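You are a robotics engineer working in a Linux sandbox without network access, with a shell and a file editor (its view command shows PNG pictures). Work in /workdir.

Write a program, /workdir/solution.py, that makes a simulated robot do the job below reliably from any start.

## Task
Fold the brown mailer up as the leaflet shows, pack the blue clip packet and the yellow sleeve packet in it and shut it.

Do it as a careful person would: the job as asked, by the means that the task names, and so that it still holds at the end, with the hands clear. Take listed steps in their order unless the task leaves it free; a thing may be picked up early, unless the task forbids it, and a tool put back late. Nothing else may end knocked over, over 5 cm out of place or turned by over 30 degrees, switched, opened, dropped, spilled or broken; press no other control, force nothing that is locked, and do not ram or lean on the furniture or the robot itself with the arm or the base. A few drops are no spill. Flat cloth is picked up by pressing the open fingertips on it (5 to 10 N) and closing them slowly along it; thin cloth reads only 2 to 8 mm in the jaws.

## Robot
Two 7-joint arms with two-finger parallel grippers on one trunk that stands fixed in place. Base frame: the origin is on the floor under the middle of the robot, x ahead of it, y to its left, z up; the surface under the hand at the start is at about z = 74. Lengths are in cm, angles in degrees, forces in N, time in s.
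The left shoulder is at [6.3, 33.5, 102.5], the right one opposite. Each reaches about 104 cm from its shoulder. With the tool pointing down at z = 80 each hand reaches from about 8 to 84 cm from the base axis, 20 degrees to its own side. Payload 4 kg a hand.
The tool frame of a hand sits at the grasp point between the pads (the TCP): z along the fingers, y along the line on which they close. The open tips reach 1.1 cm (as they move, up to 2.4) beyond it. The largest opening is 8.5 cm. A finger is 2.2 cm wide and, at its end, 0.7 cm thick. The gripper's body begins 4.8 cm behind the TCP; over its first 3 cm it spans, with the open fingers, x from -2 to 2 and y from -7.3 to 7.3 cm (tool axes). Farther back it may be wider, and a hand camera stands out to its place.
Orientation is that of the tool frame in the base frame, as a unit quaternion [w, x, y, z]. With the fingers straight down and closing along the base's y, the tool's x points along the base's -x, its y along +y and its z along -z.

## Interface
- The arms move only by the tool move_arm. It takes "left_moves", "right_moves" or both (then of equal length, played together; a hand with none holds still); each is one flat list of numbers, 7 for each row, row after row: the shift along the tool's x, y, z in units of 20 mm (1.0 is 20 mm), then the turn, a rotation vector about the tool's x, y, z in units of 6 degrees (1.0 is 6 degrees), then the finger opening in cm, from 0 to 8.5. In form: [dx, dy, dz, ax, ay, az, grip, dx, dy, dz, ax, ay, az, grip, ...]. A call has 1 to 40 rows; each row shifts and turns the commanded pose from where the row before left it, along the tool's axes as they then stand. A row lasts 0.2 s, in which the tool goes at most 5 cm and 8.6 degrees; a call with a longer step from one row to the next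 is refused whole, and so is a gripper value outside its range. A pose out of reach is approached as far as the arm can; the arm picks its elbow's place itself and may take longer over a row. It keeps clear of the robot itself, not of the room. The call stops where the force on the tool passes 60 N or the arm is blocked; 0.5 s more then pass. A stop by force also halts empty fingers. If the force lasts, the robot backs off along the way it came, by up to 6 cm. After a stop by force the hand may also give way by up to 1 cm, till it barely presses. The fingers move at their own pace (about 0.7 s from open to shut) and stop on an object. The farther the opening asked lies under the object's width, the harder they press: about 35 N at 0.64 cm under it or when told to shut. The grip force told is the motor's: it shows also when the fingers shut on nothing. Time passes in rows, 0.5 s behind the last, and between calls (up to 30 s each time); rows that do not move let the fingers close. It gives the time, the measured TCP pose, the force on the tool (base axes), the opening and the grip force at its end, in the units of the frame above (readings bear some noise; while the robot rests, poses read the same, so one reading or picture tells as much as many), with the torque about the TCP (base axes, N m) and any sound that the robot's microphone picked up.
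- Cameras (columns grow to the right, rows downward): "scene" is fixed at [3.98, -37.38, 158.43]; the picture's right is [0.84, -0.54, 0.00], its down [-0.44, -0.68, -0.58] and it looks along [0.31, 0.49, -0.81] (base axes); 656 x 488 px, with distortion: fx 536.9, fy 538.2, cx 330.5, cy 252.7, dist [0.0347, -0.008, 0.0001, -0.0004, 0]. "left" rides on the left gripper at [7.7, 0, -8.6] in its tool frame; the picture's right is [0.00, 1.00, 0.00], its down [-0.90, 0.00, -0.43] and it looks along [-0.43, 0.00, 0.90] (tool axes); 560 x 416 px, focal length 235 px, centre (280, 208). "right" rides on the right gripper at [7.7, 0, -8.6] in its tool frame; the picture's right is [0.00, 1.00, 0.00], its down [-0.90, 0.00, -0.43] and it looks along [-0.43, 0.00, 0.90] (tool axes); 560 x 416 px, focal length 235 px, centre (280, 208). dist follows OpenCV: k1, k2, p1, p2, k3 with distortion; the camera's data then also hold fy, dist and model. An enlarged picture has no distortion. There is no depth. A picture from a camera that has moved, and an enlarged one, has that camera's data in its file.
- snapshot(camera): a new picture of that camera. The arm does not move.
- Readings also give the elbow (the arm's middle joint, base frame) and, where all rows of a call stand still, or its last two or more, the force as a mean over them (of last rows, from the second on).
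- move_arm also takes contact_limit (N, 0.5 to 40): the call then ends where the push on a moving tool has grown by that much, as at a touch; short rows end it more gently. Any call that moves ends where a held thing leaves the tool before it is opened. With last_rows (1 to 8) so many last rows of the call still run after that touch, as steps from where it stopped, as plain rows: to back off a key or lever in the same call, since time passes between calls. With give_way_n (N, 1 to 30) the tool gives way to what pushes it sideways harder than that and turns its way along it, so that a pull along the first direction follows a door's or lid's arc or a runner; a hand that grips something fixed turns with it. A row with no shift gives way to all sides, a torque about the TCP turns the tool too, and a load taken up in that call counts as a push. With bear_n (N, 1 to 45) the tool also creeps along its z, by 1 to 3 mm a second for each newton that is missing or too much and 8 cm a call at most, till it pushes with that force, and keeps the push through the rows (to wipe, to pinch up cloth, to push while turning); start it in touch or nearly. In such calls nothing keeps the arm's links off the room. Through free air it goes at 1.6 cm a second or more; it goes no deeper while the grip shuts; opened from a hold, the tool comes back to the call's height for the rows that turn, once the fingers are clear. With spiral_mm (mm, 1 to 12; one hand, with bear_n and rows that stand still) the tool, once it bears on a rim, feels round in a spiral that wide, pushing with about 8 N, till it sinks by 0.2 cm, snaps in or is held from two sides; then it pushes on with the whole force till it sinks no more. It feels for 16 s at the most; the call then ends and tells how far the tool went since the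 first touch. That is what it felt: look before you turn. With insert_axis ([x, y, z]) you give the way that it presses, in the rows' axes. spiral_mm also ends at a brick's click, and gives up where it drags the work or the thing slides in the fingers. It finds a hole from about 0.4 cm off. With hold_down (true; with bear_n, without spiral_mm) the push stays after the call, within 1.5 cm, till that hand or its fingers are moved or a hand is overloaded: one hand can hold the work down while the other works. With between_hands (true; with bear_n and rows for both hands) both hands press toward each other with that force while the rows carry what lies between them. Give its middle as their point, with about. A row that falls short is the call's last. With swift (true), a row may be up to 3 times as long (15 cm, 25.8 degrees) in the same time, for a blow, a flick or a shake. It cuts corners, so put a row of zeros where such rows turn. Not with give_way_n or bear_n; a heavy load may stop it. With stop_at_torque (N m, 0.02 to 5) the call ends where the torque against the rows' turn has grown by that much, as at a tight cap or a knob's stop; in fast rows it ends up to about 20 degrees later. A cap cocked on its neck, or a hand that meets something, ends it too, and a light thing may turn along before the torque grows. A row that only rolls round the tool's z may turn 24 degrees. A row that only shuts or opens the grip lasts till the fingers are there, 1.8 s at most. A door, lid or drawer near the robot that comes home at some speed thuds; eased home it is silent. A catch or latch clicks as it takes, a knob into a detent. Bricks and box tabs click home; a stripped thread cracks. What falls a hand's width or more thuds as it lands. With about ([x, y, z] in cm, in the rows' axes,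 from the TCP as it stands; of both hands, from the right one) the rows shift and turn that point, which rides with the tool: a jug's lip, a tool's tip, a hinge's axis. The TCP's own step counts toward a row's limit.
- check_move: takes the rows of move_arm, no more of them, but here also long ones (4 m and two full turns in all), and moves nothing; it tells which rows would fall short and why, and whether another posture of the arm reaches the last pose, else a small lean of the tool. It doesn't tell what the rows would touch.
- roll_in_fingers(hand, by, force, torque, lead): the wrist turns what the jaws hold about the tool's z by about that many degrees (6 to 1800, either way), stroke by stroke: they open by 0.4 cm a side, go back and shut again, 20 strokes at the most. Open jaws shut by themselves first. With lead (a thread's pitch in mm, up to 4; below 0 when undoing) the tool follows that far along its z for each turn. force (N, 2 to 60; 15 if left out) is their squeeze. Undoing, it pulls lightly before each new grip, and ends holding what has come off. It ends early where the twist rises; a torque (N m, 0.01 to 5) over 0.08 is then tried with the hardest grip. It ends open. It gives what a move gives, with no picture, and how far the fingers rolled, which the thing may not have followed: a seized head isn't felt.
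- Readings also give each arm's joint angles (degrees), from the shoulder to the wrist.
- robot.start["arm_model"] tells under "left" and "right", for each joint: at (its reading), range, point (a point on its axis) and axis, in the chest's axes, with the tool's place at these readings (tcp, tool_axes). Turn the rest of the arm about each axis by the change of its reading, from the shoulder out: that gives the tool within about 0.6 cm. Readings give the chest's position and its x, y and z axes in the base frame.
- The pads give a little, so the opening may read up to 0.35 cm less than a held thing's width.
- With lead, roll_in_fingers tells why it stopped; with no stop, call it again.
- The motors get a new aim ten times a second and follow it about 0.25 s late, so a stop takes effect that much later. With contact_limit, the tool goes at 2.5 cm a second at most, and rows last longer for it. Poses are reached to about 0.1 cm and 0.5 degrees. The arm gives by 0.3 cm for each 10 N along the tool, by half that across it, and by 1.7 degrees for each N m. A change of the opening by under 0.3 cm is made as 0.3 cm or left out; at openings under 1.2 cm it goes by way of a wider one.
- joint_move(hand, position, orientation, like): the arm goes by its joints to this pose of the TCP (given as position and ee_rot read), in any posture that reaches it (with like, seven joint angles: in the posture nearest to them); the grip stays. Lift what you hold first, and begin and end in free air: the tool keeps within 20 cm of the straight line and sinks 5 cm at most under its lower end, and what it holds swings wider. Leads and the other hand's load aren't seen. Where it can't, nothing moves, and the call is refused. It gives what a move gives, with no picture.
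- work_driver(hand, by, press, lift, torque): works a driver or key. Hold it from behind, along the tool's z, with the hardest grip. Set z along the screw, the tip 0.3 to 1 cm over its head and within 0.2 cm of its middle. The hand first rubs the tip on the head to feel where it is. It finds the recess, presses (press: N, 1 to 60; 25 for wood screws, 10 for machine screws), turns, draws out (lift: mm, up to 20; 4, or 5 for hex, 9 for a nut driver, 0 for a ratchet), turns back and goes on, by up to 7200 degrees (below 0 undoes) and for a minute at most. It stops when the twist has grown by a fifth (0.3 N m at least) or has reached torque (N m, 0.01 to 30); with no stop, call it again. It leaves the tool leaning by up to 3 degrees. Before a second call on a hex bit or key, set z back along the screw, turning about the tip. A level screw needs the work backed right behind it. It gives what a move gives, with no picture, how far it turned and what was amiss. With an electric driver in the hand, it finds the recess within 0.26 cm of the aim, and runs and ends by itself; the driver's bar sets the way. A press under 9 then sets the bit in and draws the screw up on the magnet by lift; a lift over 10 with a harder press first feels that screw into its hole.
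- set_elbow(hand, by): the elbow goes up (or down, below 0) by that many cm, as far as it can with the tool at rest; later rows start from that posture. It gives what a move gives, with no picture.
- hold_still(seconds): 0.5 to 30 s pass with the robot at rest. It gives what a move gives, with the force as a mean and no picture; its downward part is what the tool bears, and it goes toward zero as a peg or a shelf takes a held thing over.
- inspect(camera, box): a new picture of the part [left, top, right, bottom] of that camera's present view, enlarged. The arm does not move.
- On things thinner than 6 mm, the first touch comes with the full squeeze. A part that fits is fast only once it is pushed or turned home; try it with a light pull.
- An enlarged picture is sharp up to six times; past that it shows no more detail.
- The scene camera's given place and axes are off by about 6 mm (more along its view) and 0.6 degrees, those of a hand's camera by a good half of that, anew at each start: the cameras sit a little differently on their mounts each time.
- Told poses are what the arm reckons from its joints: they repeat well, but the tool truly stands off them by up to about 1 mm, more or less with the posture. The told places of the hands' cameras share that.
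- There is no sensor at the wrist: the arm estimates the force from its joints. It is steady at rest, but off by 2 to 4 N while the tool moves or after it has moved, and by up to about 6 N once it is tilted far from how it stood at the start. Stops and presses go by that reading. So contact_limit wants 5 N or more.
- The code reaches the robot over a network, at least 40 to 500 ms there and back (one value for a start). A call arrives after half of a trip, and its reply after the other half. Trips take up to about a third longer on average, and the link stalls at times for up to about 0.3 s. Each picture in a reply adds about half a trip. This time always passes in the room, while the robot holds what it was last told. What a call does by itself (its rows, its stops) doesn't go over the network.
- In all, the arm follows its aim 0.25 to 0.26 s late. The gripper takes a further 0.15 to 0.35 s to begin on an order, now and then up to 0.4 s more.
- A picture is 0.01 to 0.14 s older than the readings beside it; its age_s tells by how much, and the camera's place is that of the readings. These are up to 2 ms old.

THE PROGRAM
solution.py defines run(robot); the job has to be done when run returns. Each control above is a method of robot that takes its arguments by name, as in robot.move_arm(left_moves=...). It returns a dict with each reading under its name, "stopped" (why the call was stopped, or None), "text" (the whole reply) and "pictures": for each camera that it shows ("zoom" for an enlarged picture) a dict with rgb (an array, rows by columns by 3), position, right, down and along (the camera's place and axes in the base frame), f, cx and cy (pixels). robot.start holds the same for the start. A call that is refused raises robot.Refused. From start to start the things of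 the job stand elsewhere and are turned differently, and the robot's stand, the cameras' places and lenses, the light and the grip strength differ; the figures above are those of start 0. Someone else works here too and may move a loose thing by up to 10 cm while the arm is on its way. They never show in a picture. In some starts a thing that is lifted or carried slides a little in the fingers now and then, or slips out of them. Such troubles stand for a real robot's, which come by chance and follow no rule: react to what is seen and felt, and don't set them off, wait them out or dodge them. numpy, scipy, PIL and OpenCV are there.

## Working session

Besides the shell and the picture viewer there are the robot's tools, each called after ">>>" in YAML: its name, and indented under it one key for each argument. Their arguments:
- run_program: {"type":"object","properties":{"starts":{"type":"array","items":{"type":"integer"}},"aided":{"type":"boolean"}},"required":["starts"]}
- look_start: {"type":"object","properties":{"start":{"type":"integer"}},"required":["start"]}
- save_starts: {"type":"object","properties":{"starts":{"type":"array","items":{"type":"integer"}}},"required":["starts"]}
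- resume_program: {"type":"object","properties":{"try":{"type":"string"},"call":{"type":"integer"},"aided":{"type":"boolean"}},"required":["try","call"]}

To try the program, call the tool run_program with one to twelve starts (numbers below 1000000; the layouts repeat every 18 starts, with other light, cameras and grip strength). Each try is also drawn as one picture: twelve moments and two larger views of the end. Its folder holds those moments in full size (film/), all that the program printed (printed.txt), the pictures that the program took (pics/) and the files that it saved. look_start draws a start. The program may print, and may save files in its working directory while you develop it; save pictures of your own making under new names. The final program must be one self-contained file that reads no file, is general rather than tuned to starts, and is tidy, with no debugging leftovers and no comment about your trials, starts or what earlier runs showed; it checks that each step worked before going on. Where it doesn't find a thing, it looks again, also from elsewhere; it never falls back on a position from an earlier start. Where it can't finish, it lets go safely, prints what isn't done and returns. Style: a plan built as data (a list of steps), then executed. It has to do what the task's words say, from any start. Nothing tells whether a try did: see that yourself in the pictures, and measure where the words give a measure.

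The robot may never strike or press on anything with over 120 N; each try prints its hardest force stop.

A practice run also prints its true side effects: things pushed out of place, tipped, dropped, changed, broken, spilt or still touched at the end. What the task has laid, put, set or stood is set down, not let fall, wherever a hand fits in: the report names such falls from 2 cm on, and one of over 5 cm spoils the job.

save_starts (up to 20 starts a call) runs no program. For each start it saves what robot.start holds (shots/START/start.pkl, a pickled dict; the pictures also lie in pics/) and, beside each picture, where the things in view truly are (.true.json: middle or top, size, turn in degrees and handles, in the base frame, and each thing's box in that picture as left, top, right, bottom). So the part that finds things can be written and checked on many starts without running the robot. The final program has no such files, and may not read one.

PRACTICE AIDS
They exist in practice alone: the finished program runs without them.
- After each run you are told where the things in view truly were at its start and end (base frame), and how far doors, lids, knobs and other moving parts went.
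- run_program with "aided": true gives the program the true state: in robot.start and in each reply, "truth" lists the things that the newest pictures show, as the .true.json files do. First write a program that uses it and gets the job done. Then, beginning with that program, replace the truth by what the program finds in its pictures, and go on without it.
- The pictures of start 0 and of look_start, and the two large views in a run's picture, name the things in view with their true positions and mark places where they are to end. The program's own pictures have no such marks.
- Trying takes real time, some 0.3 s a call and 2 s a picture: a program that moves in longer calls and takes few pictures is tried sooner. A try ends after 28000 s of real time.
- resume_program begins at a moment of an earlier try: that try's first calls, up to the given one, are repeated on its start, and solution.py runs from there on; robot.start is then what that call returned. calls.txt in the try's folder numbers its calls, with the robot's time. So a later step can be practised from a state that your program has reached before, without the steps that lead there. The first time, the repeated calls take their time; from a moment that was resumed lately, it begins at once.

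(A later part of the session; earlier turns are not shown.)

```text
truly, parts that move: brown mailer back wall turns from 90 (shut) to 0 (open) degrees: -0 at the start, -0 to 160.7 on the way, 91.1 at the end; brown mailer lid turns from 90 (shut) to 0 (open) degrees: -0 at the start, -77.7 to 91.4 on the way, 91.4 at the end; brown mailer left back ear turns from 90 (shut) to 0 (open) degrees: 0 at the start, -76.9 to 167.2 on the way, 89.6 at the end; brown mailer left lid wing turns from 90 (shut) to 0 (open) degrees: 0 at the start, 0 to 168.9 on the way, 100.1 at the end; brown mailer right back ear turns from 90 (shut) to 0 (open) degrees: 0 at the start, -76.9 to 160 on the way, 89.5 at the end; brown mailer left outer wall turns from 90 (shut) to 0 (open) degrees: -0 at the start, -0 to 90.5 on the way, 89.6 at the end; brown mailer right lid wing turns from 90 (shut) to 0 (open) degrees: 0 at the start, 0 to 172 on the way, 102 at the end; brown mailer right inner wall turns from 90 (shut) to 0 (open) degrees: -0 at the start, -0.1 to 109.7 on the way, 88.1 at the end
The mailer is folded, packed and shut.

start 96: the program ran to its end; ended at 693 s after 335 calls; force stops 0; side effects: none; picture: runs/075_start96/film.png
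truly, at the start (base frame, cm): brown mailer middle [40.9, 18.2, 74.1], turned -68.0 degrees; blue clip packet middle [53.1, -19.0, 76.2], turned -158.0 degrees; brown mailer inside top [41.3, 18.3, 74.3], turned -68.0 degrees; yellow sleeve packet middle [49.7, -10.7, 76.2], turned -158.0 degrees; spares work board middle [51.0, -13.9, 74.7], turned -158.0 degrees; brown mailer back wall middle [48.4, 21.3, 74.1], turned to -0.0 degrees (shut 90.0, open 0.0); brown mailer lid middle [55.7, 24.3, 74.1], turned to -0.0 degrees (shut 90.0, open 0.0); brown mailer left back ear middle [44.2, 31.1, 74.1], turned to 0.0 degrees (shut 90.0, open 0.0); brown mailer left lid wing middle [52.0, 33.4, 74.1], turned to 0.0 degrees (shut 90.0, open 0.0); brown mailer right back ear middle [52.3, 11.3, 74.1], turned to 0.0 degrees (shut 90.0, open 0.0); brown mailer left outer wall middle [36.4, 29.1, 74.1], turned to -0.0 degrees (shut 90.0, open 0.0); brown mailer right inner wall middle [47.8, 1.3, 74.1], turned to -0.0 degrees (shut 90.0, open 0.0); brown mailer right lid wing middle [59.5, 15.2, 74.1], turned to 0.0 degrees (shut 90.0, open 0.0); brown mailer tuck flap middle [62.7, 27.1, 74.1], turned to -0.0 degrees (shut 90.0, open 0.0); brown mailer left wall top middle [35.2, 32.1, 74.1], turned to -0.0 degrees (shut 90.0, open 0.0); brown mailer right outer wall middle [45.4, 7.3, 74.1], turned to -0.0 degrees (shut 90.0, open 0.0)
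truly, at the end (base frame, cm): brown mailer left wall top middle [39.6, 33.1, 80.0], turned to 94.2 degrees (shut 90.0, open 0.0); brown mailer right wall top middle [41.7, 16.2, 80.0], turned to 91.9 degrees (shut 90.0, open 0.0); brown mailer left outer wall middle [39.5, 33.4, 77.1], turned to 89.6 degrees (shut 90.0, open 0.0); brown mailer left lid wing middle [39.9, 31.9, 77.7], turned to 101.9 degrees (shut 90.0, open 0.0); brown mailer left inner wall middle [39.6, 32.7, 77.1], turned to 85.0 degrees (shut 90.0, open 0.0); brown mailer right outer wall middle [41.7, 15.9, 77.1], turned to 89.5 degrees (shut 90.0, open 0.0); brown mailer right lid wing middle [41.7, 17.4, 77.7], turned to 100.3 degrees (shut 90.0, open 0.0); brown mailer right inner wall middle [41.7, 16.6, 77.2], turned to 87.4 degrees (shut 90.0, open 0.0); brown mailer lid middle [40.7, 24.7, 79.8], turned to 91.5 degrees (shut 90.0, open 0.0); brown mailer front wall middle [35.5, 24.0, 77.1], turned to 89.3 degrees (shut 90.0, open 0.0); brown mailer tuck flap middle [35.8, 24.1, 77.0], turned to 88.1 degrees (shut 90.0, open 0.0); brown mailer back wall middle [45.7, 25.3, 77.1], turned to 91.1 degrees (shut 90.0, open 0.0); spares work board middle [51.0, -13.9, 74.7], turned -158.0 degrees; mailer leaflet middle [81.0, 18.9, 87.3], turned -92.0 degrees
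truly, parts that move: brown mailer back wall turns from 90 (shut) to 0 (open) degrees: -0 at the start, -0 to 160.7 on the way, 91.1 at the end; brown mailer lid turns from 90 (shut) to 0 (open) degrees: -0 at the start, -77 to 91.5 on the way, 91.5 at the end; brown mailer left back ear turns from 90 (shut) to 0 (open) degrees: 0 at the start, -77 to 167.4 on the way, 90 at the end; brown mailer left lid wing turns from 90 (shut) to 0 (open) degrees: 0 at the start, 0 to 172 on the way, 101.9 at the end; brown mailer right back ear turns from 90 (shut) to 0 (open) degrees: 0 at the start, -77 to 161.3 on the way, 89.5 at the end; brown mailer left outer wall turns from 90 (shut) to 0 (open) degrees: -0 at the start, -0 to 90.5 on the way, 89.6 at the end; brown mailer right inner wall turns from 90 (shut) to 0 (open) degrees: -0 at the start, -0.1 to 109.5 on the way, 87.4 at the end; brown mailer right lid wing turns from 90 (shut) to 0 (open) degrees: 0 at the start, 0 to 169.4 on the way, 100.3 at the end
The mailer is folded, packed and shut.

start 99: the program ran to its end; ended at 728 s after 343 calls; force stops 0; side effects: none; picture: runs/075_start99/film.png
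truly, at the start (base frame, cm): brown mailer middle [38.3, 26.0, 74.1], turned -88.0 degrees; blue clip packet middle [41.9, -17.3, 76.2], turned 107.0 degrees; brown mailer inside top [38.7, 26.0, 74.3], turned -88.0 degrees; yellow sleeve packet middle [50.5, -14.7, 76.2], turned 107.0 degrees; spares work board middle [47.1, -15.7, 74.7], turned 107.0 degrees; brown mailer back wall middle [46.4, 26.2, 74.1], turned to -0.0 degrees (shut 90.0, open 0.0); brown mailer left back ear middle [45.9, 37.0, 74.1], turned to 0.0 degrees (shut 90.0, open 0.0); brown mailer lid middle [54.3, 26.5, 74.1], turned to -0.0 degrees (shut 90.0, open 0.0); brown mailer left outer wall middle [37.9, 37.8, 74.1], turned to -0.0 degrees (shut 90.0, open 0.0); brown mailer left lid wing middle [54.1, 36.3, 74.1], turned to 0.0 degrees (shut 90.0, open 0.0); brown mailer left wall top middle [37.8, 41.1, 74.1], turned to -0.0 degrees (shut 90.0, open 0.0); brown mailer right inner wall middle [38.8, 7.7, 74.1], turned to -0.0 degrees (shut 90.0, open 0.0); brown mailer right back ear middle [46.6, 15.5, 74.1], turned to 0.0 degrees (shut 90.0, open 0.0); brown mailer front wall middle [30.2, 25.7, 74.1], turned to 0.0 degrees (shut 90.0, open 0.0); brown mailer left inner wall middle [37.7, 44.3, 74.1], turned to -0.0 degrees (shut 90.0, open 0.0); brown mailer left front ear middle [30.0, 36.5, 74.1], turned to -0.0 degrees (shut 90.0, open 0.0)
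truly, at the end (base frame, cm): brown mailer left wall top middle [40.7, 30.6, 80.0], turned to 94.3 degrees (shut 90.0, open 0.0); brown mailer right wall top middle [42.8, 13.7, 80.0], turned to 91.5 degrees (shut 90.0, open 0.0); brown mailer left outer wall middle [40.6, 31.0, 77.1], turned to 89.6 degrees (shut 90.0, open 0.0); brown mailer left lid wing middle [40.9, 29.4, 77.7], turned to 101.8 degrees (shut 90.0, open 0.0); brown mailer left inner wall middle [40.7, 30.3, 77.1], turned to 85.0 degrees (shut 90.0, open 0.0); brown mailer right outer wall middle [42.8, 13.4, 77.1], turned to 89.5 degrees (shut 90.0, open 0.0); brown mailer right lid wing middle [42.7, 14.9, 77.7], turned to 99.2 degrees (shut 90.0, open 0.0); brown mailer right inner wall middle [42.7, 14.1, 77.2], turned to 87.8 degrees (shut 90.0, open 0.0); brown mailer lid middle [41.8, 22.2, 79.8], turned to 91.5 degrees (shut 90.0, open 0.0); brown mailer front wall middle [36.6, 21.5, 77.1], turned to 89.3 degrees (shut 90.0, open 0.0); brown mailer tuck flap middle [36.9, 21.6, 77.0], turned to 88.1 degrees (shut 90.0, open 0.0); brown mailer back wall middle [46.8, 22.8, 77.1], turned to 91.0 degrees (shut 90.0, open 0.0); spares work board middle [47.1, -15.7, 74.7], turned 107.0 degrees; mailer leaflet middle [82.7, 12.9, 87.3], turned -92.0 degrees
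truly, parts that move: brown mailer back wall turns from 90 (shut) to 0 (open) degrees: -0 at the start, -0 to 160.8 on the way, 91 at the end; brown mailer left back ear turns from 90 (shut) to 0 (open) degrees: 0 at the start, -77.1 to 165.3 on the way, 89.5 at the end; brown mailer lid turns from 90 (shut) to 0 (open) degrees: -0 at the start, -77.7 to 91.5 on the way, 91.5 at the end; brown mailer left outer wall turns from 90 (shut) to 0 (open) degrees: -0 at the start, -0 to 90.6 on the way, 89.6 at the end; brown mailer left lid wing turns from 90 (shut) to 0 (open) degrees: 0 at the start, 0 to 172 on the way, 101.8 at the end; brown mailer left wall top turns from 90 (shut) to 0 (open) degrees: -0 at the start, -0 to 99.7 on the way, 94.3 at the end; brown mailer right inner wall turns from 90 (shut) to 0 (open) degrees: -0 at the start, -0.1 to 110.4 on the way, 87.8 at the end; brown mailer right back ear turns from 90 (shut) to 0 (open) degrees: 0 at the start, -77.1 to 159.8 on the way, 89.5 at the end
The mailer is folded, packed and shut.

start 102: the program ran to its end; ended at 668 s after 342 calls; force stops 0; side effects: none; picture: runs/075_start102/film.png
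truly, at the start (base frame, cm): brown mailer middle [35.9, 18.6, 74.1], turned -84.0 degrees; blue clip packet middle [54.2, -20.1, 76.2], turned -54.0 degrees; brown mailer inside top [36.3, 18.7, 74.3], turned -84.0 degrees; yellow sleeve packet middle [46.9, -25.4, 76.2], turned -54.0 degrees; brown mailer left lid wing middle [50.9, 30.0, 74.1], turned to 0.0 degrees (shut 90.0, open 0.0); brown mailer lid middle [51.9, 20.2, 74.1], turned to -0.0 degrees (shut 90.0, open 0.0); brown mailer left back ear middle [42.8, 30.1, 74.1], turned to 0.0 degrees (shut 90.0, open 0.0); brown mailer tuck flap middle [59.4, 21.0, 74.1], turned to -0.0 degrees (shut 90.0, open 0.0); brown mailer back wall middle [44.0, 19.4, 74.1], turned to -0.0 degrees (shut 90.0, open 0.0); mailer leaflet middle [74.3, 21.4, 87.3], turned -79.0 degrees; brown mailer left outer wall middle [34.7, 30.4, 74.1], turned to -0.0 degrees (shut 90.0, open 0.0); brown mailer left wall top middle [34.4, 33.6, 74.1], turned to -0.0 degrees (shut 90.0, open 0.0); brown mailer right lid wing middle [52.9, 10.4, 74.1], turned to 0.0 degrees (shut 90.0, open 0.0); spares work board middle [49.8, -23.3, 74.7], turned -54.0 degrees; brown mailer left inner wall middle [34.1, 36.8, 74.1], turned to -0.0 degrees (shut 90.0, open 0.0); brown mailer right back ear middle [44.9, 8.7, 74.1], turned to 0.0 degrees (shut 90.0, open 0.0)
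truly, at the end (base frame, cm): brown mailer left wall top middle [43.1, 26.9, 80.0], turned to 94.2 degrees (shut 90.0, open 0.0); brown mailer right wall top middle [45.1, 9.9, 80.0], turned to 91.9 degrees (shut 90.0, open 0.0); brown mailer left outer wall middle [43.1, 27.2, 77.1], turned to 89.6 degrees (shut 90.0, open 0.0); brown mailer left lid wing middle [43.4, 25.6, 77.7], turned to 101.9 degrees (shut 90.0, open 0.0); brown mailer left inner wall middle [43.2, 26.5, 77.1], turned to 85.1 degrees (shut 90.0, open 0.0); brown mailer right outer wall middle [45.1, 9.6, 77.1], turned to 89.5 degrees (shut 90.0, open 0.0); brown mailer right lid wing middle [45.1, 11.1, 77.7], turned to 99.6 degrees (shut 90.0, open 0.0); brown mailer right inner wall middle [45.0, 10.3, 77.2], turned to 87.4 degrees (shut 90.0, open 0.0); brown mailer lid middle [44.1, 18.4, 79.8], turned to 91.4 degrees (shut 90.0, open 0.0); brown mailer front wall middle [38.9, 17.8, 77.1], turned to 89.3 degrees (shut 90.0, open 0.0); brown mailer tuck flap middle [39.2, 17.8, 77.0], turned to 88.1 degrees (shut 90.0, open 0.0); brown mailer back wall middle [49.2, 19.0, 77.1], turned to 91.1 degrees (shut 90.0, open 0.0); spares work board middle [49.8, -23.3, 74.7], turned -54.0 degrees; mailer leaflet middle [74.3, 21.4, 87.3], turned -79.0 degrees; orange work t-shirt middle [60.4, 65.8, 78.0], its own corners (two of the hem, then the upper outer ends) [[60.6, 77.6, 74.7], [61.5, 64.0, 74.1], [49.6, 75.7, 74.5], [67.0, 73.7, 74.1]], the middle of its top edge [58.4, 53.0, 75.0], 13% lying open
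truly, parts that move: brown mailer left lid wing turns from 90 (shut) to 0 (open) degrees: 0 at the start, 0 to 172 on the way, 101.9 at the end; brown mailer lid turns from 90 (shut) to 0 (open) degrees: -0 at the start, -76.6 to 91.4 on the way, 91.4 at the end; brown mailer left back ear turns from 90 (shut) to 0 (open) degrees: 0 at the start, -77.6 to 162.8 on the way, 89.9 at the end; brown mailer tuck flap turns from 90 (shut) to 0 (open) degrees: -0 at the start, -0 to 113.2 on the way, 88.1 at the end; brown mailer back wall turns from 90 (shut) to 0 (open) degrees: -0 at the start, -0 to 160.9 on the way, 91.1 at the end; brown mailer left outer wall turns from 90 (shut) to 0 (open) degrees: -0 at the start, -0 to 90.6 on the way, 89.6 at the end; brown mailer left wall top turns from 90 (shut) to 0 (open) degrees: -0 at the start, -0 to 99 on the way, 94.2 at the end; brown mailer right lid wing turns from 90 (shut) to 0 (open) degrees: 0 at the start, 0 to 168.2 on the way, 99.6 at the end
The mailer is folded, packed and shut.

start 104: the program ran to its end; ended at 679 s after 349 calls; force stops 0; side effects: none; picture: runs/075_start104/film.png
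truly, at the start (base frame, cm): brown mailer middle [48.2, 8.9, 74.1], turned -110.0 degrees; blue clip packet middle [51.6, -21.6, 76.2], turned 59.0 degrees; brown mailer inside top [48.6, 8.8, 74.3], turned -110.0 degrees; yellow sleeve packet middle [59.3, -26.3, 76.2], turned 59.0 degrees; brown mailer left outer wall middle [52.3, 20.0, 74.1], turned to -0.0 degrees (shut 90.0, open 0.0); brown mailer left wall top middle [53.4, 23.1, 74.1], turned to -0.0 degrees (shut 90.0, open 0.0); brown mailer left back ear middle [59.4, 16.3, 74.1], turned to 0.0 degrees (shut 90.0, open 0.0); brown mailer left front ear middle [44.4, 21.7, 74.1], turned to -0.0 degrees (shut 90.0, open 0.0); brown mailer left inner wall middle [54.5, 26.1, 74.1], turned to -0.0 degrees (shut 90.0, open 0.0); brown mailer back wall middle [55.8, 6.1, 74.1], turned to -0.0 degrees (shut 90.0, open 0.0); brown mailer front wall middle [40.6, 11.7, 74.1], turned to 0.0 degrees (shut 90.0, open 0.0); brown mailer left lid wing middle [66.7, 12.7, 74.1], turned to 0.0 degrees (shut 90.0, open 0.0); spares work board middle [56.3, -24.5, 74.7], turned 59.0 degrees; brown mailer lid middle [63.3, 3.4, 74.1], turned to -0.0 degrees (shut 90.0, open 0.0); brown mailer right outer wall middle [44.1, -2.2, 74.1], turned to -0.0 degrees (shut 90.0, open 0.0); brown mailer right back ear middle [52.0, -3.9, 74.1], turned to 0.0 degrees (shut 90.0, open 0.0)
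truly, at the end (base frame, cm): brown mailer middle [45.6, 16.6, 74.1], turned -83.0 degrees; blue clip packet middle [45.1, 19.7, 75.1], turned 7.0 degrees; brown mailer inside top [46.0, 16.7, 74.3], turned -83.0 degrees; yellow sleeve packet middle [59.3, -26.3, 76.2], turned 59.0 degrees; brown mailer left lid wing middle [51.2, 24.7, 85.3], turned to 99.4 degrees (shut 90.0, open 0.0); brown mailer right lid wing middle [53.0, 10.2, 85.3], turned to 102.1 degrees (shut 90.0, open 0.0); brown mailer left wall top middle [44.5, 25.1, 80.0], turned to 94.2 degrees (shut 90.0, open 0.0); brown mailer tuck flap middle [56.1, 17.9, 90.4], turned to 53.3 degrees (shut 90.0, open 0.0); brown mailer right wall top middle [46.7, 8.2, 80.0], turned to 92.0 degrees (shut 90.0, open 0.0); brown mailer left outer wall middle [44.5, 25.4, 77.1], turned to 89.6 degrees (shut 90.0, open 0.0); brown mailer left front ear middle [41.7, 24.7, 77.0], turned to 89.8 degrees (shut 90.0, open 0.0); brown mailer left inner wall middle [44.6, 24.7, 77.1], turned to 85.1 degrees (shut 90.0, open 0.0); brown mailer lid middle [53.7, 17.6, 84.0], turned to -38.3 degrees (shut 90.0, open 0.0); brown mailer right outer wall middle [46.7, 7.8, 77.1], turned to 89.5 degrees (shut 90.0, open 0.0); brown mailer right inner wall middle [46.6, 8.5, 77.2], turned to 87.3 degrees (shut 90.0, open 0.0); brown mailer front wall middle [40.5, 16.0, 77.1], turned to 89.6 degrees (shut 90.0, open 0.0)
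truly, parts that move: brown mailer left outer wall turns from 90 (shut) to 0 (open) degrees: -0 at the start, -0 to 90.6 on the way, 89.6 at the end; brown mailer left wall top turns from 90 (shut) to 0 (open) degrees: -0 at the start, -0 to 98.6 on the way, 94.2 at the end; brown mailer left back ear turns from 90 (shut) to 0 (open) degrees: 0 at the start, -77.4 to 163.9 on the way, 89.8 at the end; brown mailer left front ear turns from 90 (shut) to 0 (open) degrees: -0 at the start, -47.2 to 163.9 on the way, 89.8 at the end; brown mailer left inner wall turns from 90 (shut) to 0 (open) degrees: -0 at the start, -0.1 to 109.5 on the way, 85.1 at the end; brown mailer back wall turns from 90 (shut) to 0 (open) degrees: -0 at the start, -0 to 160.9 on the way, 90.3 at the end; brown mailer front wall turns from 90 (shut) to 0 (open) degrees: 0 at the start, 0 to 151.8 on the way, 89.6 at the end; brown mailer left lid wing turns from 90 (shut) to 0 (open) degrees: 0 at the start, 0 to 168 on the way, 99.4 at the end
Could not pack the yellow packet this time: the right hand stopped: it fell short
While drawing back: the right hand stopped: it fell short
While drawing back: the right hand stopped: it fell short
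Could not pack the yellow packet this time: the right hand stopped: it fell short
While drawing back: the right hand stopped: it fell short
While drawing back: the right hand stopped: it fell short
Could not pack the yellow packet this time: the right hand stopped: it fell short
While drawing back: the right hand stopped: it fell short
While drawing back: the right hand stopped: it fell short
Could not pack the yellow packet this time: the right hand stopped: it fell short
While drawing back: the right hand stopped: it fell short
While drawing back: the right hand stopped: it fell short
Could not pack the yellow packet this time: the right hand stopped: it fell short
While drawing back: the right hand stopped: it fell short
While drawing back: the right hand stopped: it fell short
Not done: pack the yellow packet; shut the lid; press the lid home

start 105: the program ran to its end; ended at 686 s after 351 calls; force stops 0; side effects: none; picture: runs/075_start105/film.png
truly, at the start (base frame, cm): brown mailer middle [36.7, 17.3, 74.1], turned -58.0 degrees; blue clip packet middle [47.2, -25.5, 76.2], turned 165.0 degrees; brown mailer inside top [37.0, 17.6, 74.3], turned -58.0 degrees; yellow sleeve packet middle [49.5, -16.8, 76.2], turned 165.0 degrees; brown mailer lid middle [50.3, 25.8, 74.1], turned to -0.0 degrees (shut 90.0, open 0.0); brown mailer back wall middle [43.6, 21.6, 74.1], turned to -0.0 degrees (shut 90.0, open 0.0); brown mailer left lid wing middle [45.1, 34.2, 74.1], turned to 0.0 degrees (shut 90.0, open 0.0); brown mailer tuck flap middle [56.7, 29.8, 74.1], turned to -0.0 degrees (shut 90.0, open 0.0); brown mailer left back ear middle [37.8, 30.7, 74.1], turned to 0.0 degrees (shut 90.0, open 0.0); brown mailer right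 lid wing middle [55.5, 17.4, 74.1], turned to 0.0 degrees (shut 90.0, open 0.0); brown mailer right back ear middle [49.1, 12.4, 74.1], turned to 0.0 degrees (shut 90.0, open 0.0); brown mailer left outer wall middle [30.4, 27.4, 74.1], turned to -0.0 degrees (shut 90.0, open 0.0); brown mailer left wall top middle [28.7, 30.2, 74.1], turned to -0.0 degrees (shut 90.0, open 0.0); spares work board middle [48.6, -20.2, 74.7], turned 165.0 degrees; brown mailer right outer wall middle [42.9, 7.3, 74.1], turned to -0.0 degrees (shut 90.0, open 0.0); brown mailer left inner wall middle [27.0, 32.9, 74.1], turned to -0.0 degrees (shut 90.0, open 0.0)
truly, at the end (base frame, cm): brown mailer left wall top middle [41.9, 29.1, 80.0], turned to 93.9 degrees (shut 90.0, open 0.0); brown mailer right wall top middle [44.1, 12.2, 80.0], turned to 92.0 degrees (shut 90.0, open 0.0); brown mailer left outer wall middle [41.8, 29.4, 77.1], turned to 89.6 degrees (shut 90.0, open 0.0); brown mailer left lid wing middle [42.2, 27.8, 77.7], turned to 101.8 degrees (shut 90.0, open 0.0); brown mailer left inner wall middle [41.9, 28.7, 77.1], turned to 85.3 degrees (shut 90.0, open 0.0); brown mailer right outer wall middle [44.1, 11.8, 77.1], turned to 89.5 degrees (shut 90.0, open 0.0); brown mailer right lid wing middle [44.1, 13.4, 77.7], turned to 102.1 degrees (shut 90.0, open 0.0); brown mailer right inner wall middle [44.0, 12.5, 77.2], turned to 87.3 degrees (shut 90.0, open 0.0); brown mailer lid middle [43.0, 20.6, 79.8], turned to 91.5 degrees (shut 90.0, open 0.0); brown mailer front wall middle [37.9, 19.9, 77.1], turned to 89.3 degrees (shut 90.0, open 0.0); brown mailer tuck flap middle [38.2, 20.0, 77.0], turned to 88.1 degrees (shut 90.0, open 0.0); brown mailer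 back wall middle [48.0, 21.3, 77.1], turned to 91.0 degrees (shut 90.0, open 0.0); spares work board middle [48.6, -20.2, 74.7], turned 165.0 degrees; mailer leaflet middle [76.5, 15.6, 87.3], turned -95.0 degrees
truly, parts that move: brown mailer lid turns from 90 (shut) to 0 (open) degrees: -0 at the start, -77.1 to 91.5 on the way, 91.5 at the end; brown mailer back wall turns from 90 (shut) to 0 (open) degrees: -0 at the start, -0 to 160.4 on the way, 91 at the end; brown mailer left lid wing turns from 90 (shut) to 0 (open) degrees: 0 at the start, 0 to 172 on the way, 101.8 at the end; brown mailer tuck flap turns from 90 (shut) to 0 (open) degrees: -0 at the start, -0 to 114.2 on the way, 88.1 at the end; brown mailer left back ear turns from 90 (shut) to 0 (open) degrees: 0 at the start, -75.8 to 164.5 on the way, 90 at the end; brown mailer right lid wing turns from 90 (shut) to 0 (open) degrees: 0 at the start, 0 to 172 on the way, 102.1 at the end; brown mailer right back ear turns from 90 (shut) to 0 (open) degrees: 0 at the start, -75.8 to 159.2 on the way, 89.5 at the end; brown mailer left outer wall turns from 90 (shut) to 0 (open) degrees: -0 at the start, -0 to 90.6 on the way, 89.6 at the end
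Could not pack the yellow packet this time: the right hand lost what it held
The mailer is folded, packed and shut.

start 106: the program ran to its end; ended at 748 s after 396 calls; force stops 0; side effects: none; picture: runs/075_start106/film.png
truly, at the start (base frame, cm): brown mailer middle [39.4, 23.0, 74.1], turned -114.0 degrees; blue clip packet middle [29.6, -15.0, 76.2], turned 93.0 degrees; brown mailer inside top [39.8, 22.8, 74.3], turned -114.0 degrees; yellow sleeve packet middle [38.6, -14.5, 76.2], turned 93.0 degrees; brown mailer left inner wall middle [46.8, 39.7, 74.1], turned to -0.0 degrees (shut 90.0, open 0.0); brown mailer left wall top middle [45.5, 36.8, 74.1], turned to -0.0 degrees (shut 90.0, open 0.0); brown mailer left outer wall middle [44.2, 33.8, 74.1], turned to -0.0 degrees (shut 90.0, open 0.0); brown mailer left back ear middle [51.0, 29.6, 74.1], turned to 0.0 degrees (shut 90.0, open 0.0); brown mailer left front ear middle [36.5, 36.0, 74.1], turned to -0.0 degrees (shut 90.0, open 0.0); spares work board middle [35.1, -14.7, 74.7], turned 93.0 degrees; brown mailer right lid wing middle [50.2, 7.5, 74.1], turned to 0.0 degrees (shut 90.0, open 0.0); brown mailer left lid wing middle [58.1, 25.5, 74.1], turned to 0.0 degrees (shut 90.0, open 0.0); mailer leaflet middle [77.7, 7.2, 87.3], turned -94.0 degrees; brown mailer back wall middle [46.8, 19.7, 74.1], turned to -0.0 degrees (shut 90.0, open 0.0); brown mailer right back ear middle [42.4, 10.0, 74.1], turned to 0.0 degrees (shut 90.0, open 0.0); brown mailer front wall middle [32.0, 26.2, 74.1], turned to 0.0 degrees (shut 90.0, open 0.0)
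truly, at the end (base frame, cm): brown mailer left wall top middle [38.6, 30.6, 80.0], turned to 94.1 degrees (shut 90.0, open 0.0); brown mailer right wall top middle [40.5, 13.6, 80.0], turned to 91.6 degrees (shut 90.0, open 0.0); brown mailer left outer wall middle [38.6, 30.9, 77.1], turned to 89.6 degrees (shut 90.0, open 0.0); brown mailer left lid wing middle [38.9, 29.4, 77.7], turned to 99.7 degrees (shut 90.0, open 0.0); brown mailer left inner wall middle [38.6, 30.2, 77.1], turned to 85.2 degrees (shut 90.0, open 0.0); brown mailer right outer wall middle [40.5, 13.3, 77.1], turned to 89.5 degrees (shut 90.0, open 0.0); brown mailer right lid wing middle [40.5, 14.9, 77.7], turned to 101.7 degrees (shut 90.0, open 0.0); brown mailer right inner wall middle [40.4, 14.0, 77.2], turned to 87.7 degrees (shut 90.0, open 0.0); brown mailer lid middle [39.6, 22.1, 79.8], turned to 91.5 degrees (shut 90.0, open 0.0); brown mailer front wall middle [34.4, 21.5, 77.1], turned to 89.3 degrees (shut 90.0, open 0.0); brown mailer tuck flap middle [34.7, 21.5, 77.0], turned to 88.1 degrees (shut 90.0, open 0.0); brown mailer back wall middle [44.6, 22.7, 77.1], turned to 91.0 degrees (shut 90.0, open 0.0); spares work board middle [35.1, -14.7, 74.7], turned 93.0 degrees; mailer leaflet middle [77.7, 7.2, 87.3], turned -94.0 degrees
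truly, parts that move: brown mailer left inner wall turns from 90 (shut) to 0 (open) degrees: -0 at the start, -0.1 to 110.2 on the way, 85.2 at the end; brown mailer left wall top turns from 90 (shut) to 0 (open) degrees: -0 at the start, -0.1 to 98.9 on the way, 94.1 at the end; brown mailer left outer wall turns from 90 (shut) to 0 (open) degrees: -0 at the start, -0 to 90.6 on the way, 89.6 at the end; brown mailer left back ear turns from 90 (shut) to 0 (open) degrees: 0 at the start, -77.8 to 163.3 on the way, 89.6 at the end; brown mailer left front ear turns from 90 (shut) to 0 (open) degrees: -0 at the start, -49.3 to 164 on the way, 89.9 at the end; brown mailer right lid wing turns from 90 (shut) to 0 (open) degrees: 0 at the start, 0 to 172 on the way, 101.7 at the end; brown mailer left lid wing turns from 90 (shut) to 0 (open) degrees: 0 at the start, 0 to 168.4 on the way, 99.7 at the end; brown mailer back wall turns from 90 (shut) to 0 (open) degrees: -0 at the start, -0 to 161 on the way, 91 at the end
Could not pack the blue packet this time: the right hand lost what it held
The mailer is folded, packed and shut.

start 97: the program ran to its end; ended at 771 s after 372 calls; force stops 0; side effects: none; picture: runs/075_start97/film.png
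truly, at the start (base frame, cm): brown mailer middle [58.8, 17.3, 74.1], turned -118.0 degrees; blue clip packet middle [68.1, -14.1, 76.2], turned -30.0 degrees; brown mailer inside top [59.1, 17.1, 74.3], turned -118.0 degrees; yellow sleeve packet middle [63.6, -21.8, 76.2], turned -30.0 degrees; spares work board middle [65.4, -18.8, 74.7], turned -30.0 degrees; brown mailer right inner wall middle [50.1, 1.2, 74.1], turned to -0.0 degrees (shut 90.0, open 0.0); brown mailer front wall middle [51.7, 21.1, 74.1], turned to 0.0 degrees (shut 90.0, open 0.0); brown mailer right wall top middle [51.6, 4.0, 74.1], turned to -0.0 degrees (shut 90.0, open 0.0); brown mailer right front ear middle [46.7, 11.6, 74.1], turned to -0.0 degrees (shut 90.0, open 0.0); brown mailer right back ear middle [60.7, 4.0, 74.1], turned to 0.0 degrees (shut 90.0, open 0.0); brown mailer left front ear middle [56.9, 30.5, 74.1], turned to -0.0 degrees (shut 90.0, open 0.0); brown mailer right outer wall middle [53.2, 6.9, 74.1], turned to -0.0 degrees (shut 90.0, open 0.0); brown mailer right lid wing middle [68.2, 1.0, 74.1], turned to 0.0 degrees (shut 90.0, open 0.0); brown mailer left outer wall middle [64.4, 27.7, 74.1], turned to -0.0 degrees (shut 90.0, open 0.0); brown mailer back wall middle [65.9, 13.4, 74.1], turned to -0.0 degrees (shut 90.0, open 0.0); brown mailer left wall top middle [65.9, 30.6, 74.1], turned to -0.0 degrees (shut 90.0, open 0.0)
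truly, at the end (base frame, cm): brown mailer left wall top middle [54.0, 20.7, 80.0], turned to 93.9 degrees (shut 90.0, open 0.0); brown mailer right wall top middle [53.4, 3.7, 80.0], turned to 91.2 degrees (shut 90.0, open 0.0); brown mailer left outer wall middle [54.1, 21.0, 77.1], turned to 89.6 degrees (shut 90.0, open 0.0); brown mailer left lid wing middle [54.1, 19.5, 77.7], turned to 99.3 degrees (shut 90.0, open 0.0); brown mailer left inner wall middle [54.0, 20.3, 77.1], turned to 85.4 degrees (shut 90.0, open 0.0); brown mailer right outer wall middle [53.4, 3.3, 77.1], turned to 89.5 degrees (shut 90.0, open 0.0); brown mailer right lid wing middle [53.6, 4.9, 77.7], turned to 101.9 degrees (shut 90.0, open 0.0); brown mailer right inner wall middle [53.4, 4.0, 77.2], turned to 88.1 degrees (shut 90.0, open 0.0); brown mailer lid middle [53.8, 12.2, 79.8], turned to 91.4 degrees (shut 90.0, open 0.0); brown mailer front wall middle [48.5, 12.4, 77.1], turned to 89.3 degrees (shut 90.0, open 0.0); brown mailer tuck flap middle [48.8, 12.4, 77.0], turned to 88.1 degrees (shut 90.0, open 0.0); brown mailer back wall middle [58.8, 12.0, 77.1], turned to 91.1 degrees (shut 90.0, open 0.0); spares work board middle [65.4, -18.8, 74.7], turned -30.0 degrees
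truly, parts that move: brown mailer right inner wall turns from 90 (shut) to 0 (open) degrees: -0 at the start, -0.1 to 109.6 on the way, 88.1 at the end; brown mailer front wall turns from 90 (shut) to 0 (open) degrees: 0 at the start, 0 to 153.1 on the way, 89.3 at the end; brown mailer right wall top turns from 90 (shut) to 0 (open) degrees: -0 at the start, -0.2 to 99 on the way, 91.2 at the end; brown mailer right front ear turns from 90 (shut) to 0 (open) degrees: -0 at the start, -51.9 to 158.6 on the way, 89.4 at the end; brown mailer right back ear turns from 90 (shut) to 0 (open) degrees: 0 at the start, -76.8 to 159.9 on the way, 89.5 at the end; brown mailer left front ear turns from 90 (shut) to 0 (open) degrees: -0 at the start, -51.9 to 161.7 on the way, 89.7 at the end; brown mailer right outer wall turns from 90 (shut) to 0 (open) degrees: -0 at the start, -0 to 90.5 on the way, 89.5 at the end; brown mailer right lid wing turns from 90 (shut) to 0 (open) degrees: 0 at the start, 0 to 172 on the way, 101.9 at the end
Could not pack the blue packet this time: something is in the way of the blue packet
The mailer is folded, packed and shut.

start 92: the program ran to its end; ended at 803 s after 341 calls; force stops 0; side effects: none; picture: runs/075_start92/film.png
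truly, at the start (base frame, cm): brown mailer middle [38.6, 18.3, 74.1], turned -117.0 degrees; blue clip packet middle [49.5, -25.7, 76.2], turned 154.0 degrees; brown mailer inside top [39.0, 18.1, 74.3], turned -117.0 degrees; yellow sleeve packet middle [53.5, -17.6, 76.2], turned 154.0 degrees; brown mailer left back ear middle [50.6, 24.3, 74.1], turned to 0.0 degrees (shut 90.0, open 0.0); brown mailer left outer wall middle [44.0, 28.8, 74.1], turned to -0.0 degrees (shut 90.0, open 0.0); brown mailer left lid wing middle [57.4, 19.8, 74.1], turned to 0.0 degrees (shut 90.0, open 0.0); brown mailer back wall middle [45.8, 14.6, 74.1], turned to -0.0 degrees (shut 90.0, open 0.0); brown mailer left wall top middle [45.5, 31.8, 74.1], turned to -0.0 degrees (shut 90.0, open 0.0); brown mailer left inner wall middle [46.9, 34.6, 74.1], turned to -0.0 degrees (shut 90.0, open 0.0); brown mailer lid middle [52.9, 11.0, 74.1], turned to -0.0 degrees (shut 90.0, open 0.0); brown mailer left front ear middle [36.4, 31.5, 74.1], turned to -0.0 degrees (shut 90.0, open 0.0); mailer leaflet middle [74.9, 25.4, 87.3], turned -75.0 degrees; brown mailer front wall middle [31.4, 22.0, 74.1], turned to 0.0 degrees (shut 90.0, open 0.0); brown mailer tuck flap middle [59.7, 7.6, 74.1], turned to -0.0 degrees (shut 90.0, open 0.0); brown mailer right back ear middle [40.8, 5.1, 74.1], turned to 0.0 degrees (shut 90.0, open 0.0)
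truly, at the end (base frame, cm): brown mailer middle [43.4, 20.5, 74.1], turned -82.0 degrees; brown mailer left wall top middle [42.2, 28.9, 80.0], turned to 93.9 degrees (shut 90.0, open 0.0); brown mailer right wall top middle [44.5, 12.0, 80.0], turned to 91.4 degrees (shut 90.0, open 0.0); brown mailer left outer wall middle [42.2, 29.3, 77.1], turned to 89.6 degrees (shut 90.0, open 0.0); brown mailer left lid wing middle [42.5, 27.8, 77.7], turned to 99.7 degrees (shut 90.0, open 0.0); brown mailer left inner wall middle [42.3, 28.5, 77.1], turned to 85.4 degrees (shut 90.0, open 0.0); brown mailer right outer wall middle [44.5, 11.7, 77.1], turned to 89.5 degrees (shut 90.0, open 0.0); brown mailer right lid wing middle [44.5, 13.2, 77.7], turned to 100.0 degrees (shut 90.0, open 0.0); brown mailer right inner wall middle [44.5, 12.4, 77.2], turned to 87.9 degrees (shut 90.0, open 0.0); brown mailer lid middle [43.4, 20.5, 79.8], turned to 91.5 degrees (shut 90.0, open 0.0); brown mailer front wall middle [38.2, 19.8, 77.1], turned to 89.3 degrees (shut 90.0, open 0.0); brown mailer tuck flap middle [38.5, 19.8, 77.0], turned to 88.1 degrees (shut 90.0, open 0.0); brown mailer back wall middle [48.4, 21.2, 77.1], turned to 91.1 degrees (shut 90.0, open 0.0); spares work board middle [52.0, -20.8, 74.7], turned 154.0 degrees; mailer leaflet middle [75.4, 23.3, 87.3], turned -75.0 degrees
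truly, parts that move: brown mailer left back ear turns from 90 (shut) to 0 (open) degrees: 0 at the start, -76.1 to 165.2 on the way, 90.1 at the end; brown mailer left outer wall turns from 90 (shut) to 0 (open) degrees: -0 at the start, -0 to 90.6 on the way, 89.6 at the end; brown mailer left lid wing turns from 90 (shut) to 0 (open) degrees: 0 at the start, 0 to 168.2 on the way, 99.7 at the end; brown mailer back wall turns from 90 (shut) to 0 (open) degrees: -0 at the start, -0 to 160.5 on the way, 91.1 at the end; brown mailer left wall top turns from 90 (shut) to 0 (open) degrees: -0 at the start, -0 to 98.7 on the way, 93.9 at the end; brown mailer left inner wall turns from 90 (shut) to 0 (open) degrees: -0 at the start, -0.1 to 109.3 on the way, 85.4 at the end; brown mailer lid turns from 90 (shut) to 0 (open) degrees: -0 at the start, -78.1 to 91.5 on the way, 91.5 at the end; brown mailer left front ear turns from 90 (shut) to 0 (open) degrees: -0 at the start, -47.9 to 161.7 on the way, 90 at the end
The mailer is folded, packed and shut.

start 107: the program ran to its end; ended at 696 s after 346 calls; force stops 0; side effects: none; picture: runs/075_start107/film.png
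truly, at the start (base frame, cm): brown mailer middle [32.4, 18.3, 74.1], turned -119.0 degrees; blue clip packet middle [39.9, -20.6, 76.2], turned 78.0 degrees; brown mailer inside top [32.7, 18.1, 74.3], turned -119.0 degrees; yellow sleeve packet middle [48.7, -22.5, 76.2], turned 78.0 degrees; brown mailer left back ear middle [44.6, 23.8, 74.1], turned to 0.0 degrees (shut 90.0, open 0.0); brown mailer left lid wing middle [51.2, 19.0, 74.1], turned to 0.0 degrees (shut 90.0, open 0.0); brown mailer left wall top middle [39.7, 31.4, 74.1], turned to -0.0 degrees (shut 90.0, open 0.0); brown mailer left outer wall middle [38.1, 28.6, 74.1], turned to -0.0 degrees (shut 90.0, open 0.0); brown mailer left inner wall middle [41.3, 34.2, 74.1], turned to -0.0 degrees (shut 90.0, open 0.0); brown mailer back wall middle [39.5, 14.3, 74.1], turned to -0.0 degrees (shut 90.0, open 0.0); brown mailer lid middle [46.4, 10.4, 74.1], turned to -0.0 degrees (shut 90.0, open 0.0); spares work board middle [45.3, -21.7, 74.7], turned 78.0 degrees; brown mailer left front ear middle [30.7, 31.5, 74.1], turned to -0.0 degrees (shut 90.0, open 0.0); brown mailer tuck flap middle [53.0, 6.8, 74.1], turned to -0.0 degrees (shut 90.0, open 0.0); mailer leaflet middle [74.6, -2.6, 87.3], turned -93.0 degrees; brown mailer front wall middle [25.3, 22.2, 74.1], turned to 0.0 degrees (shut 90.0, open 0.0)
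truly, at the end (base frame, cm): brown mailer left wall top middle [39.2, 33.1, 80.0], turned to 94.1 degrees (shut 90.0, open 0.0); brown mailer right wall top middle [41.4, 16.2, 80.0], turned to 91.6 degrees (shut 90.0, open 0.0); brown mailer left outer wall middle [39.2, 33.5, 77.1], turned to 89.6 degrees (shut 90.0, open 0.0); brown mailer left lid wing middle [39.5, 32.0, 77.7], turned to 99.3 degrees (shut 90.0, open 0.0); brown mailer left inner wall middle [39.3, 32.8, 77.1], turned to 85.2 degrees (shut 90.0, open 0.0); brown mailer right outer wall middle [41.5, 15.9, 77.1], turned to 89.5 degrees (shut 90.0, open 0.0); brown mailer right lid wing middle [41.4, 17.5, 77.7], turned to 101.8 degrees (shut 90.0, open 0.0); brown mailer right inner wall middle [41.4, 16.6, 77.2], turned to 87.8 degrees (shut 90.0, open 0.0); brown mailer lid middle [40.4, 24.7, 79.8], turned to 91.4 degrees (shut 90.0, open 0.0); brown mailer front wall middle [35.2, 24.0, 77.1], turned to 89.3 degrees (shut 90.0, open 0.0); brown mailer tuck flap middle [35.5, 24.1, 77.0], turned to 88.1 degrees (shut 90.0, open 0.0); brown mailer back wall middle [45.4, 25.3, 77.1], turned to 91.1 degrees (shut 90.0, open 0.0); mailer leaflet middle [74.6, -2.6, 87.3], turned -93.0 degrees; spares work board middle [45.3, -21.7, 74.7], turned 78.0 degrees; orange work t-shirt middle [60.4, 65.9, 78.0], its own corners (two of the hem, then the upper outer ends) [[60.6, 77.6, 74.7], [61.5, 64.0, 74.1], [49.7, 75.7, 74.5], [67.0, 73.7, 74.1]], the middle of its top edge [58.4, 53.0, 75.0], 13% lying open
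truly, parts that move: brown mailer left back ear turns from 90 (shut) to 0 (open) degrees: 0 at the start, -76.7 to 164.7 on the way, 89.7 at the end; brown mailer left lid wing turns from 90 (shut) to 0 (open) degrees: 0 at the start, 0 to 167.8 on the way, 99.3 at the end; brown mailer left wall top turns from 90 (shut) to 0 (open) degrees: -0 at the start, -0 to 98.5 on the way, 94.1 at the end; brown mailer left outer wall turns from 90 (shut) to 0 (open) degrees: -0 at the start, -0.1 to 90.6 on the way, 89.6 at the end; brown mailer left inner wall turns from 90 (shut) to 0 (open) degrees: -0 at the start, -0.1 to 108.4 on the way, 85.2 at the end; brown mailer back wall turns from 90 (shut) to 0 (open) degrees: -0 at the start, -0 to 160.6 on the way, 91.1 at the end; brown mailer lid turns from 90 (shut) to 0 (open) degrees: -0 at the start, -78.4 to 91.4 on the way, 91.4 at the end; brown mailer left front ear turns from 90 (shut) to 0 (open) degrees: -0 at the start, -52.8 to 162.7 on the way, 89.7 at the end
The mailer is folded, packed and shut.
```

```bash
cd /workdir; cat runs/075_start104/log.txt | awk '/## 13 pack/{p=1} p{print}' | sed -E 's/ (lfe|lbe|rfe|rbe|lo|lt|li|ro|rt|ri|FR|BA|LI|FL|lw|rw)=-?[0-9]+//g' | cut -c1-330 | grep -v " snap t" | head -48
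```

```text
## 13 pack the blue packet @269
= + make room for the lid @269 x0 ok t551 (45.6,16.6,7.1)
# try 1 pack the blue packet at (45.6,16.6,7.1)
270 move t556 r9 (1.15,-38.50,8.77) F(1,-0,-2) w7.6/0 q(97,70,175) s55 M(0.0,0.0)y-0 b(1.2,-38.6,2.2)y52t0 y(8.3,-44.2,2.2)y52t0
~ blue (51.7,-21.6,59.0,75.4) true [51.6, -21.6, 76.2] 59.0 t0
272 move t560 r5 (1.40,-38.55,1.99) F(2,-2,-3) w7.6/0 q(100,63,174) s55 M(0.0,0.0)y-0 b(1.2,-38.6,2.2)y52t0 y(8.3,-44.2,2.2)y52t0
273 move t563 r7 (1.41,-38.56,1.77) F(4,-1,-2) w5.0/17 q(99,63,174) s54 M(0.0,0.0)y-0 b(1.3,-38.7,2.4)y52t0 y(8.3,-44.2,2.2)y52t0
274 move t564 r2 (1.33,-38.60,4.43) F(1,-3,-1) w5.0/16 q(99,66,175) s55 M(0.0,0.0)y-0 b(1.2,-38.7,5.1)y52t0 y(8.3,-44.2,2.2)y52t0
275 move t567 r12 (-2.19,-13.84,8.08) F(2,-1,-2) w5.0/17 q(85,67,109) s45 M(0.0,0.0)y-0 b(-2.3,-13.9,8.7)y-0t0 y(8.3,-44.2,2.2)y52t0
! @276 check True 0.1s d(0.0,0.0,0.0) q0.98 err(-0.01,0.02,0.13)
277 move t569 r7 (-0.18,0.07,7.94) F(2,-2,-2) w5.0/17 q(56,78,111) s49 M(0.0,-0.0)y-0 b(-0.3,0.0,8.6)y-0t0 y(8.3,-44.3,2.2)y52t0
~ slide blue [0.03 0.16 1.14] true [0.   0.04 0.26] t0
~ @279 check True 0.1s d(0.1,-0.0,0.2) q0.97 err(0.04,0.00,0.33) 
280 move t571 r2 (0.01,1.93,8.04) F(1,0,-2) w5.0/17 q(65,65,111) s51 M(-0.0,-0.0)y-0 b(-0.1,1.8,8.7)y-0t11 y(8.0,-44.3,2.2)y52t0
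281 move t574 r5 (-0.06,3.04,2.05) F(2,-2,-1) w5.0/17 q(66,60,110) s50 M(-0.0,-0.0)y-0 b(-0.2,2.9,2.7)y-0t11 y(8.0,-44.3,2.2)y52t0
282 move t576 r5 (0.04,3.24,0.96) F(1,-2,0) w5.0/17 q(66,59,110) s50 M(-0.0,-0.0)y-0 b(-0.1,3.1,1.6)y-0t11 y(8.0,-44.3,2.2)y52t0 STOP stopped in row 5 (right hand): the force on the tool changed by as much as was asked; the commanded pose now l
283 move t578 r4 (0.05,3.20,0.91) F(3,-2,2) w5.9/0 q(66,59,109) s50 M(-0.0,-0.0)y-0 b(-0.1,3.1,1.1)y-0t0 y(8.0,-44.3,2.2)y52t0
284 move t579 r3 (0.06,1.46,9.72) F(0,0,-1) w5.9/0 q(65,66,112) s50 M(-0.0,-0.0)y-0 b(-0.1,3.1,1.1)y-0t0 y(8.0,-44.3,2.2)y52t0
285 move t581 r8 (2.26,-17.38,26.75) F(-2,-1,0) w8.5/0 q(90,54,131) s65 M(-0.0,-0.0)y-0 b(-0.1,3.1,1.1)y-0t0 y(8.0,-44.3,2.2)y52t0
! @287 track True 1.7s d(-0.0,-0.0,-0.3) q0.98 err(0.02,-0.05,-0.01)
~ tray blue u[-4.18  4.12] v[-0.22  5.77]
= 13 pack the blue packet @269 x1 ok t581 (45.6,16.6,7.1)
## 14 pack the yellow packet @287
= + make room for the lid @287 x0 ok t581 (45.6,16.6,7.1)
~ tray blue u[-4.18  4.12] v[-0.22  5.77]
= + put the blue packet straight @287 x0 ok t581 (45.6,16.6,7.1)
# try 1 pack the yellow packet at (45.6,16.6,7.1)
288 move t587 r9 (7.69,-42.31,10.08) F(1,-1,-2) w7.1/0 q(81,115,175) s114 M(-0.0,0.0)y-0 b(-0.1,3.2,1.1)y-0t0 y(8.3,-44.2,2.2)y52t0 NOTE right hand out of reach, approached as far as the arm can: row 8 (row 8: joint 6, 7 at its end (1 is at the shoulder); short by 2.2 cm and 5.0 degrees)
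~ yellow (59.4,-26.4,58.2,75.4) true [59.3, -26.3, 76.2] 59.0 t0
290 move t588 r5 (7.67,-42.30,9.90) F(-0,-0,-1) w7.1/0 q(82,115,175) s114 M(-0.0,0.0)y-0 b(-0.1,3.2,1.1)y-0t0 y(8.3,-44.2,2.2)y52t0 NOTE right hand out of reach, approached as far as the arm can: row 1 (row 1: joint 7 at its end (1 is at the shoulder); short by 1.8 cm and 1.0 degrees)
! Could not pack the yellow packet this time: the right hand stopped: it fell short
291 move t589 l2 (-2.19,16.36,25.55) F(1,0,-1) w8.5/0 q(114,57,25) s23 M(-0.0,0.0)y-0 b(-0.1,3.2,1.1)y-0t0 y(8.3,-44.2,2.2)y52t0
292 move t591 r3 (7.68,-42.32,10.41) F(-0,-0,-0) w8.5/0 q(82,115,175) s114 M(-0.0,0.0)y-0 b(-0.1,3.2,1.1)y-0t0 y(8.3,-44.2,2.2)y52t0
293 move t592 r6 (7.68,-42.47,15.46) F(0,-1,-2) w8.5/0 q(78,118,175) s114 M(-0.0,0.0)y-0 b(-0.1,3.2,1.1)y-0t0 y(8.3,-44.2,2.2)y52t0 NOTE right hand out of reach, approached as far as the arm can: row 3 (row 3: joint 6, 7 at its end (1 is at the shoulder); short by 1.0 cm and 0.0 degrees)
! While drawing back: the right hand stopped: it fell short
294 move t593 r3 (7.68,-42.48,15.43) F(0,-1,-1) w8.5/0 q(78,118,175) s114 M(-0.0,0.0)y-0 b(-0.1,3.2,1.1)y-0t0 y(8.3,-44.2,2.2)y52t0
295 move t594 r6 (7.53,-42.50,18.37) F(1,0,-3) w8.5/0 q(76,117,175) s111 M(-0.0,0.0)y-0 b(-0.1,3.2,1.1)y-0t0 y(8.3,-44.2,2.2)y52t0 NOTE right hand out of reach, approached as far as the arm can: row 2 (row 2: joint 6, 7 at its end (1 is at the shoulder); short by 1.1 cm and 0.0 degrees)
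! While drawing back: the right hand stopped: it fell short
296 move t597 r9 (2.16,-17.29,26.78) F(-2,-2,-1) w8.5/0 q(90,77,108) s104 M(-0.0,0.0)y-0 b(-0.1,3.2,1.1)y-0t0 y(8.3,-44.2,2.2)y52t0
297 join t600 r0 (2.33,-17.29,26.82) F(-0,-3,2) w8.5/0 q(90,49,146) s49
! @299 track True 1.8s d(-0.0,-0.0,-0.0) q0.98 err(-0.00,-0.06,-0.04)
= + make room for the lid @299 x0 ok t600 (45.6,16.5,7.1)
~ tray blue u[-4.13  4.1 ] v[-0.17  5.77]
= + put the blue packet straight @299 x0 ok t600 (45.6,16.5,7.1)
# try 2 pack the yellow packet at (45.6,16.5,7.1)
300 move t606 r9 (7.98,-42.51,9.96) F(1,-1,-1) w7.1/0 q(81,111,175) s109 M(0.0,0.1)y-0 b(-0.1,3.2,1.1)y-0t0 y(8.3,-44.2,2.2)y52t0 NOTE right hand out of reach, approached as far as the arm can: row 8 (row 8: joint 7 at its end (1 is at the shoulder); short by 2.1 cm and 5.0 degrees)
~ yellow (59.4,-26.4,58.6,75.4) true [59.3, -26.3, 76.2] 59.0 t0
302 move t606 r5 (7.97,-42.54,9.71) F(1,0,-3) w7.1/0 q(81,112,175) s110 M(0.0,0.1)y-0 b(-0.1,3.2,1.1)y-0t0 y(8.3,-44.2,2.2)y52t0 NOTE right hand out of reach, approached as far as the arm can: row 1 (row 1: joint 7 at its end (1 is at the shoulder); short by 1.6 cm and 2.0 degrees)
```

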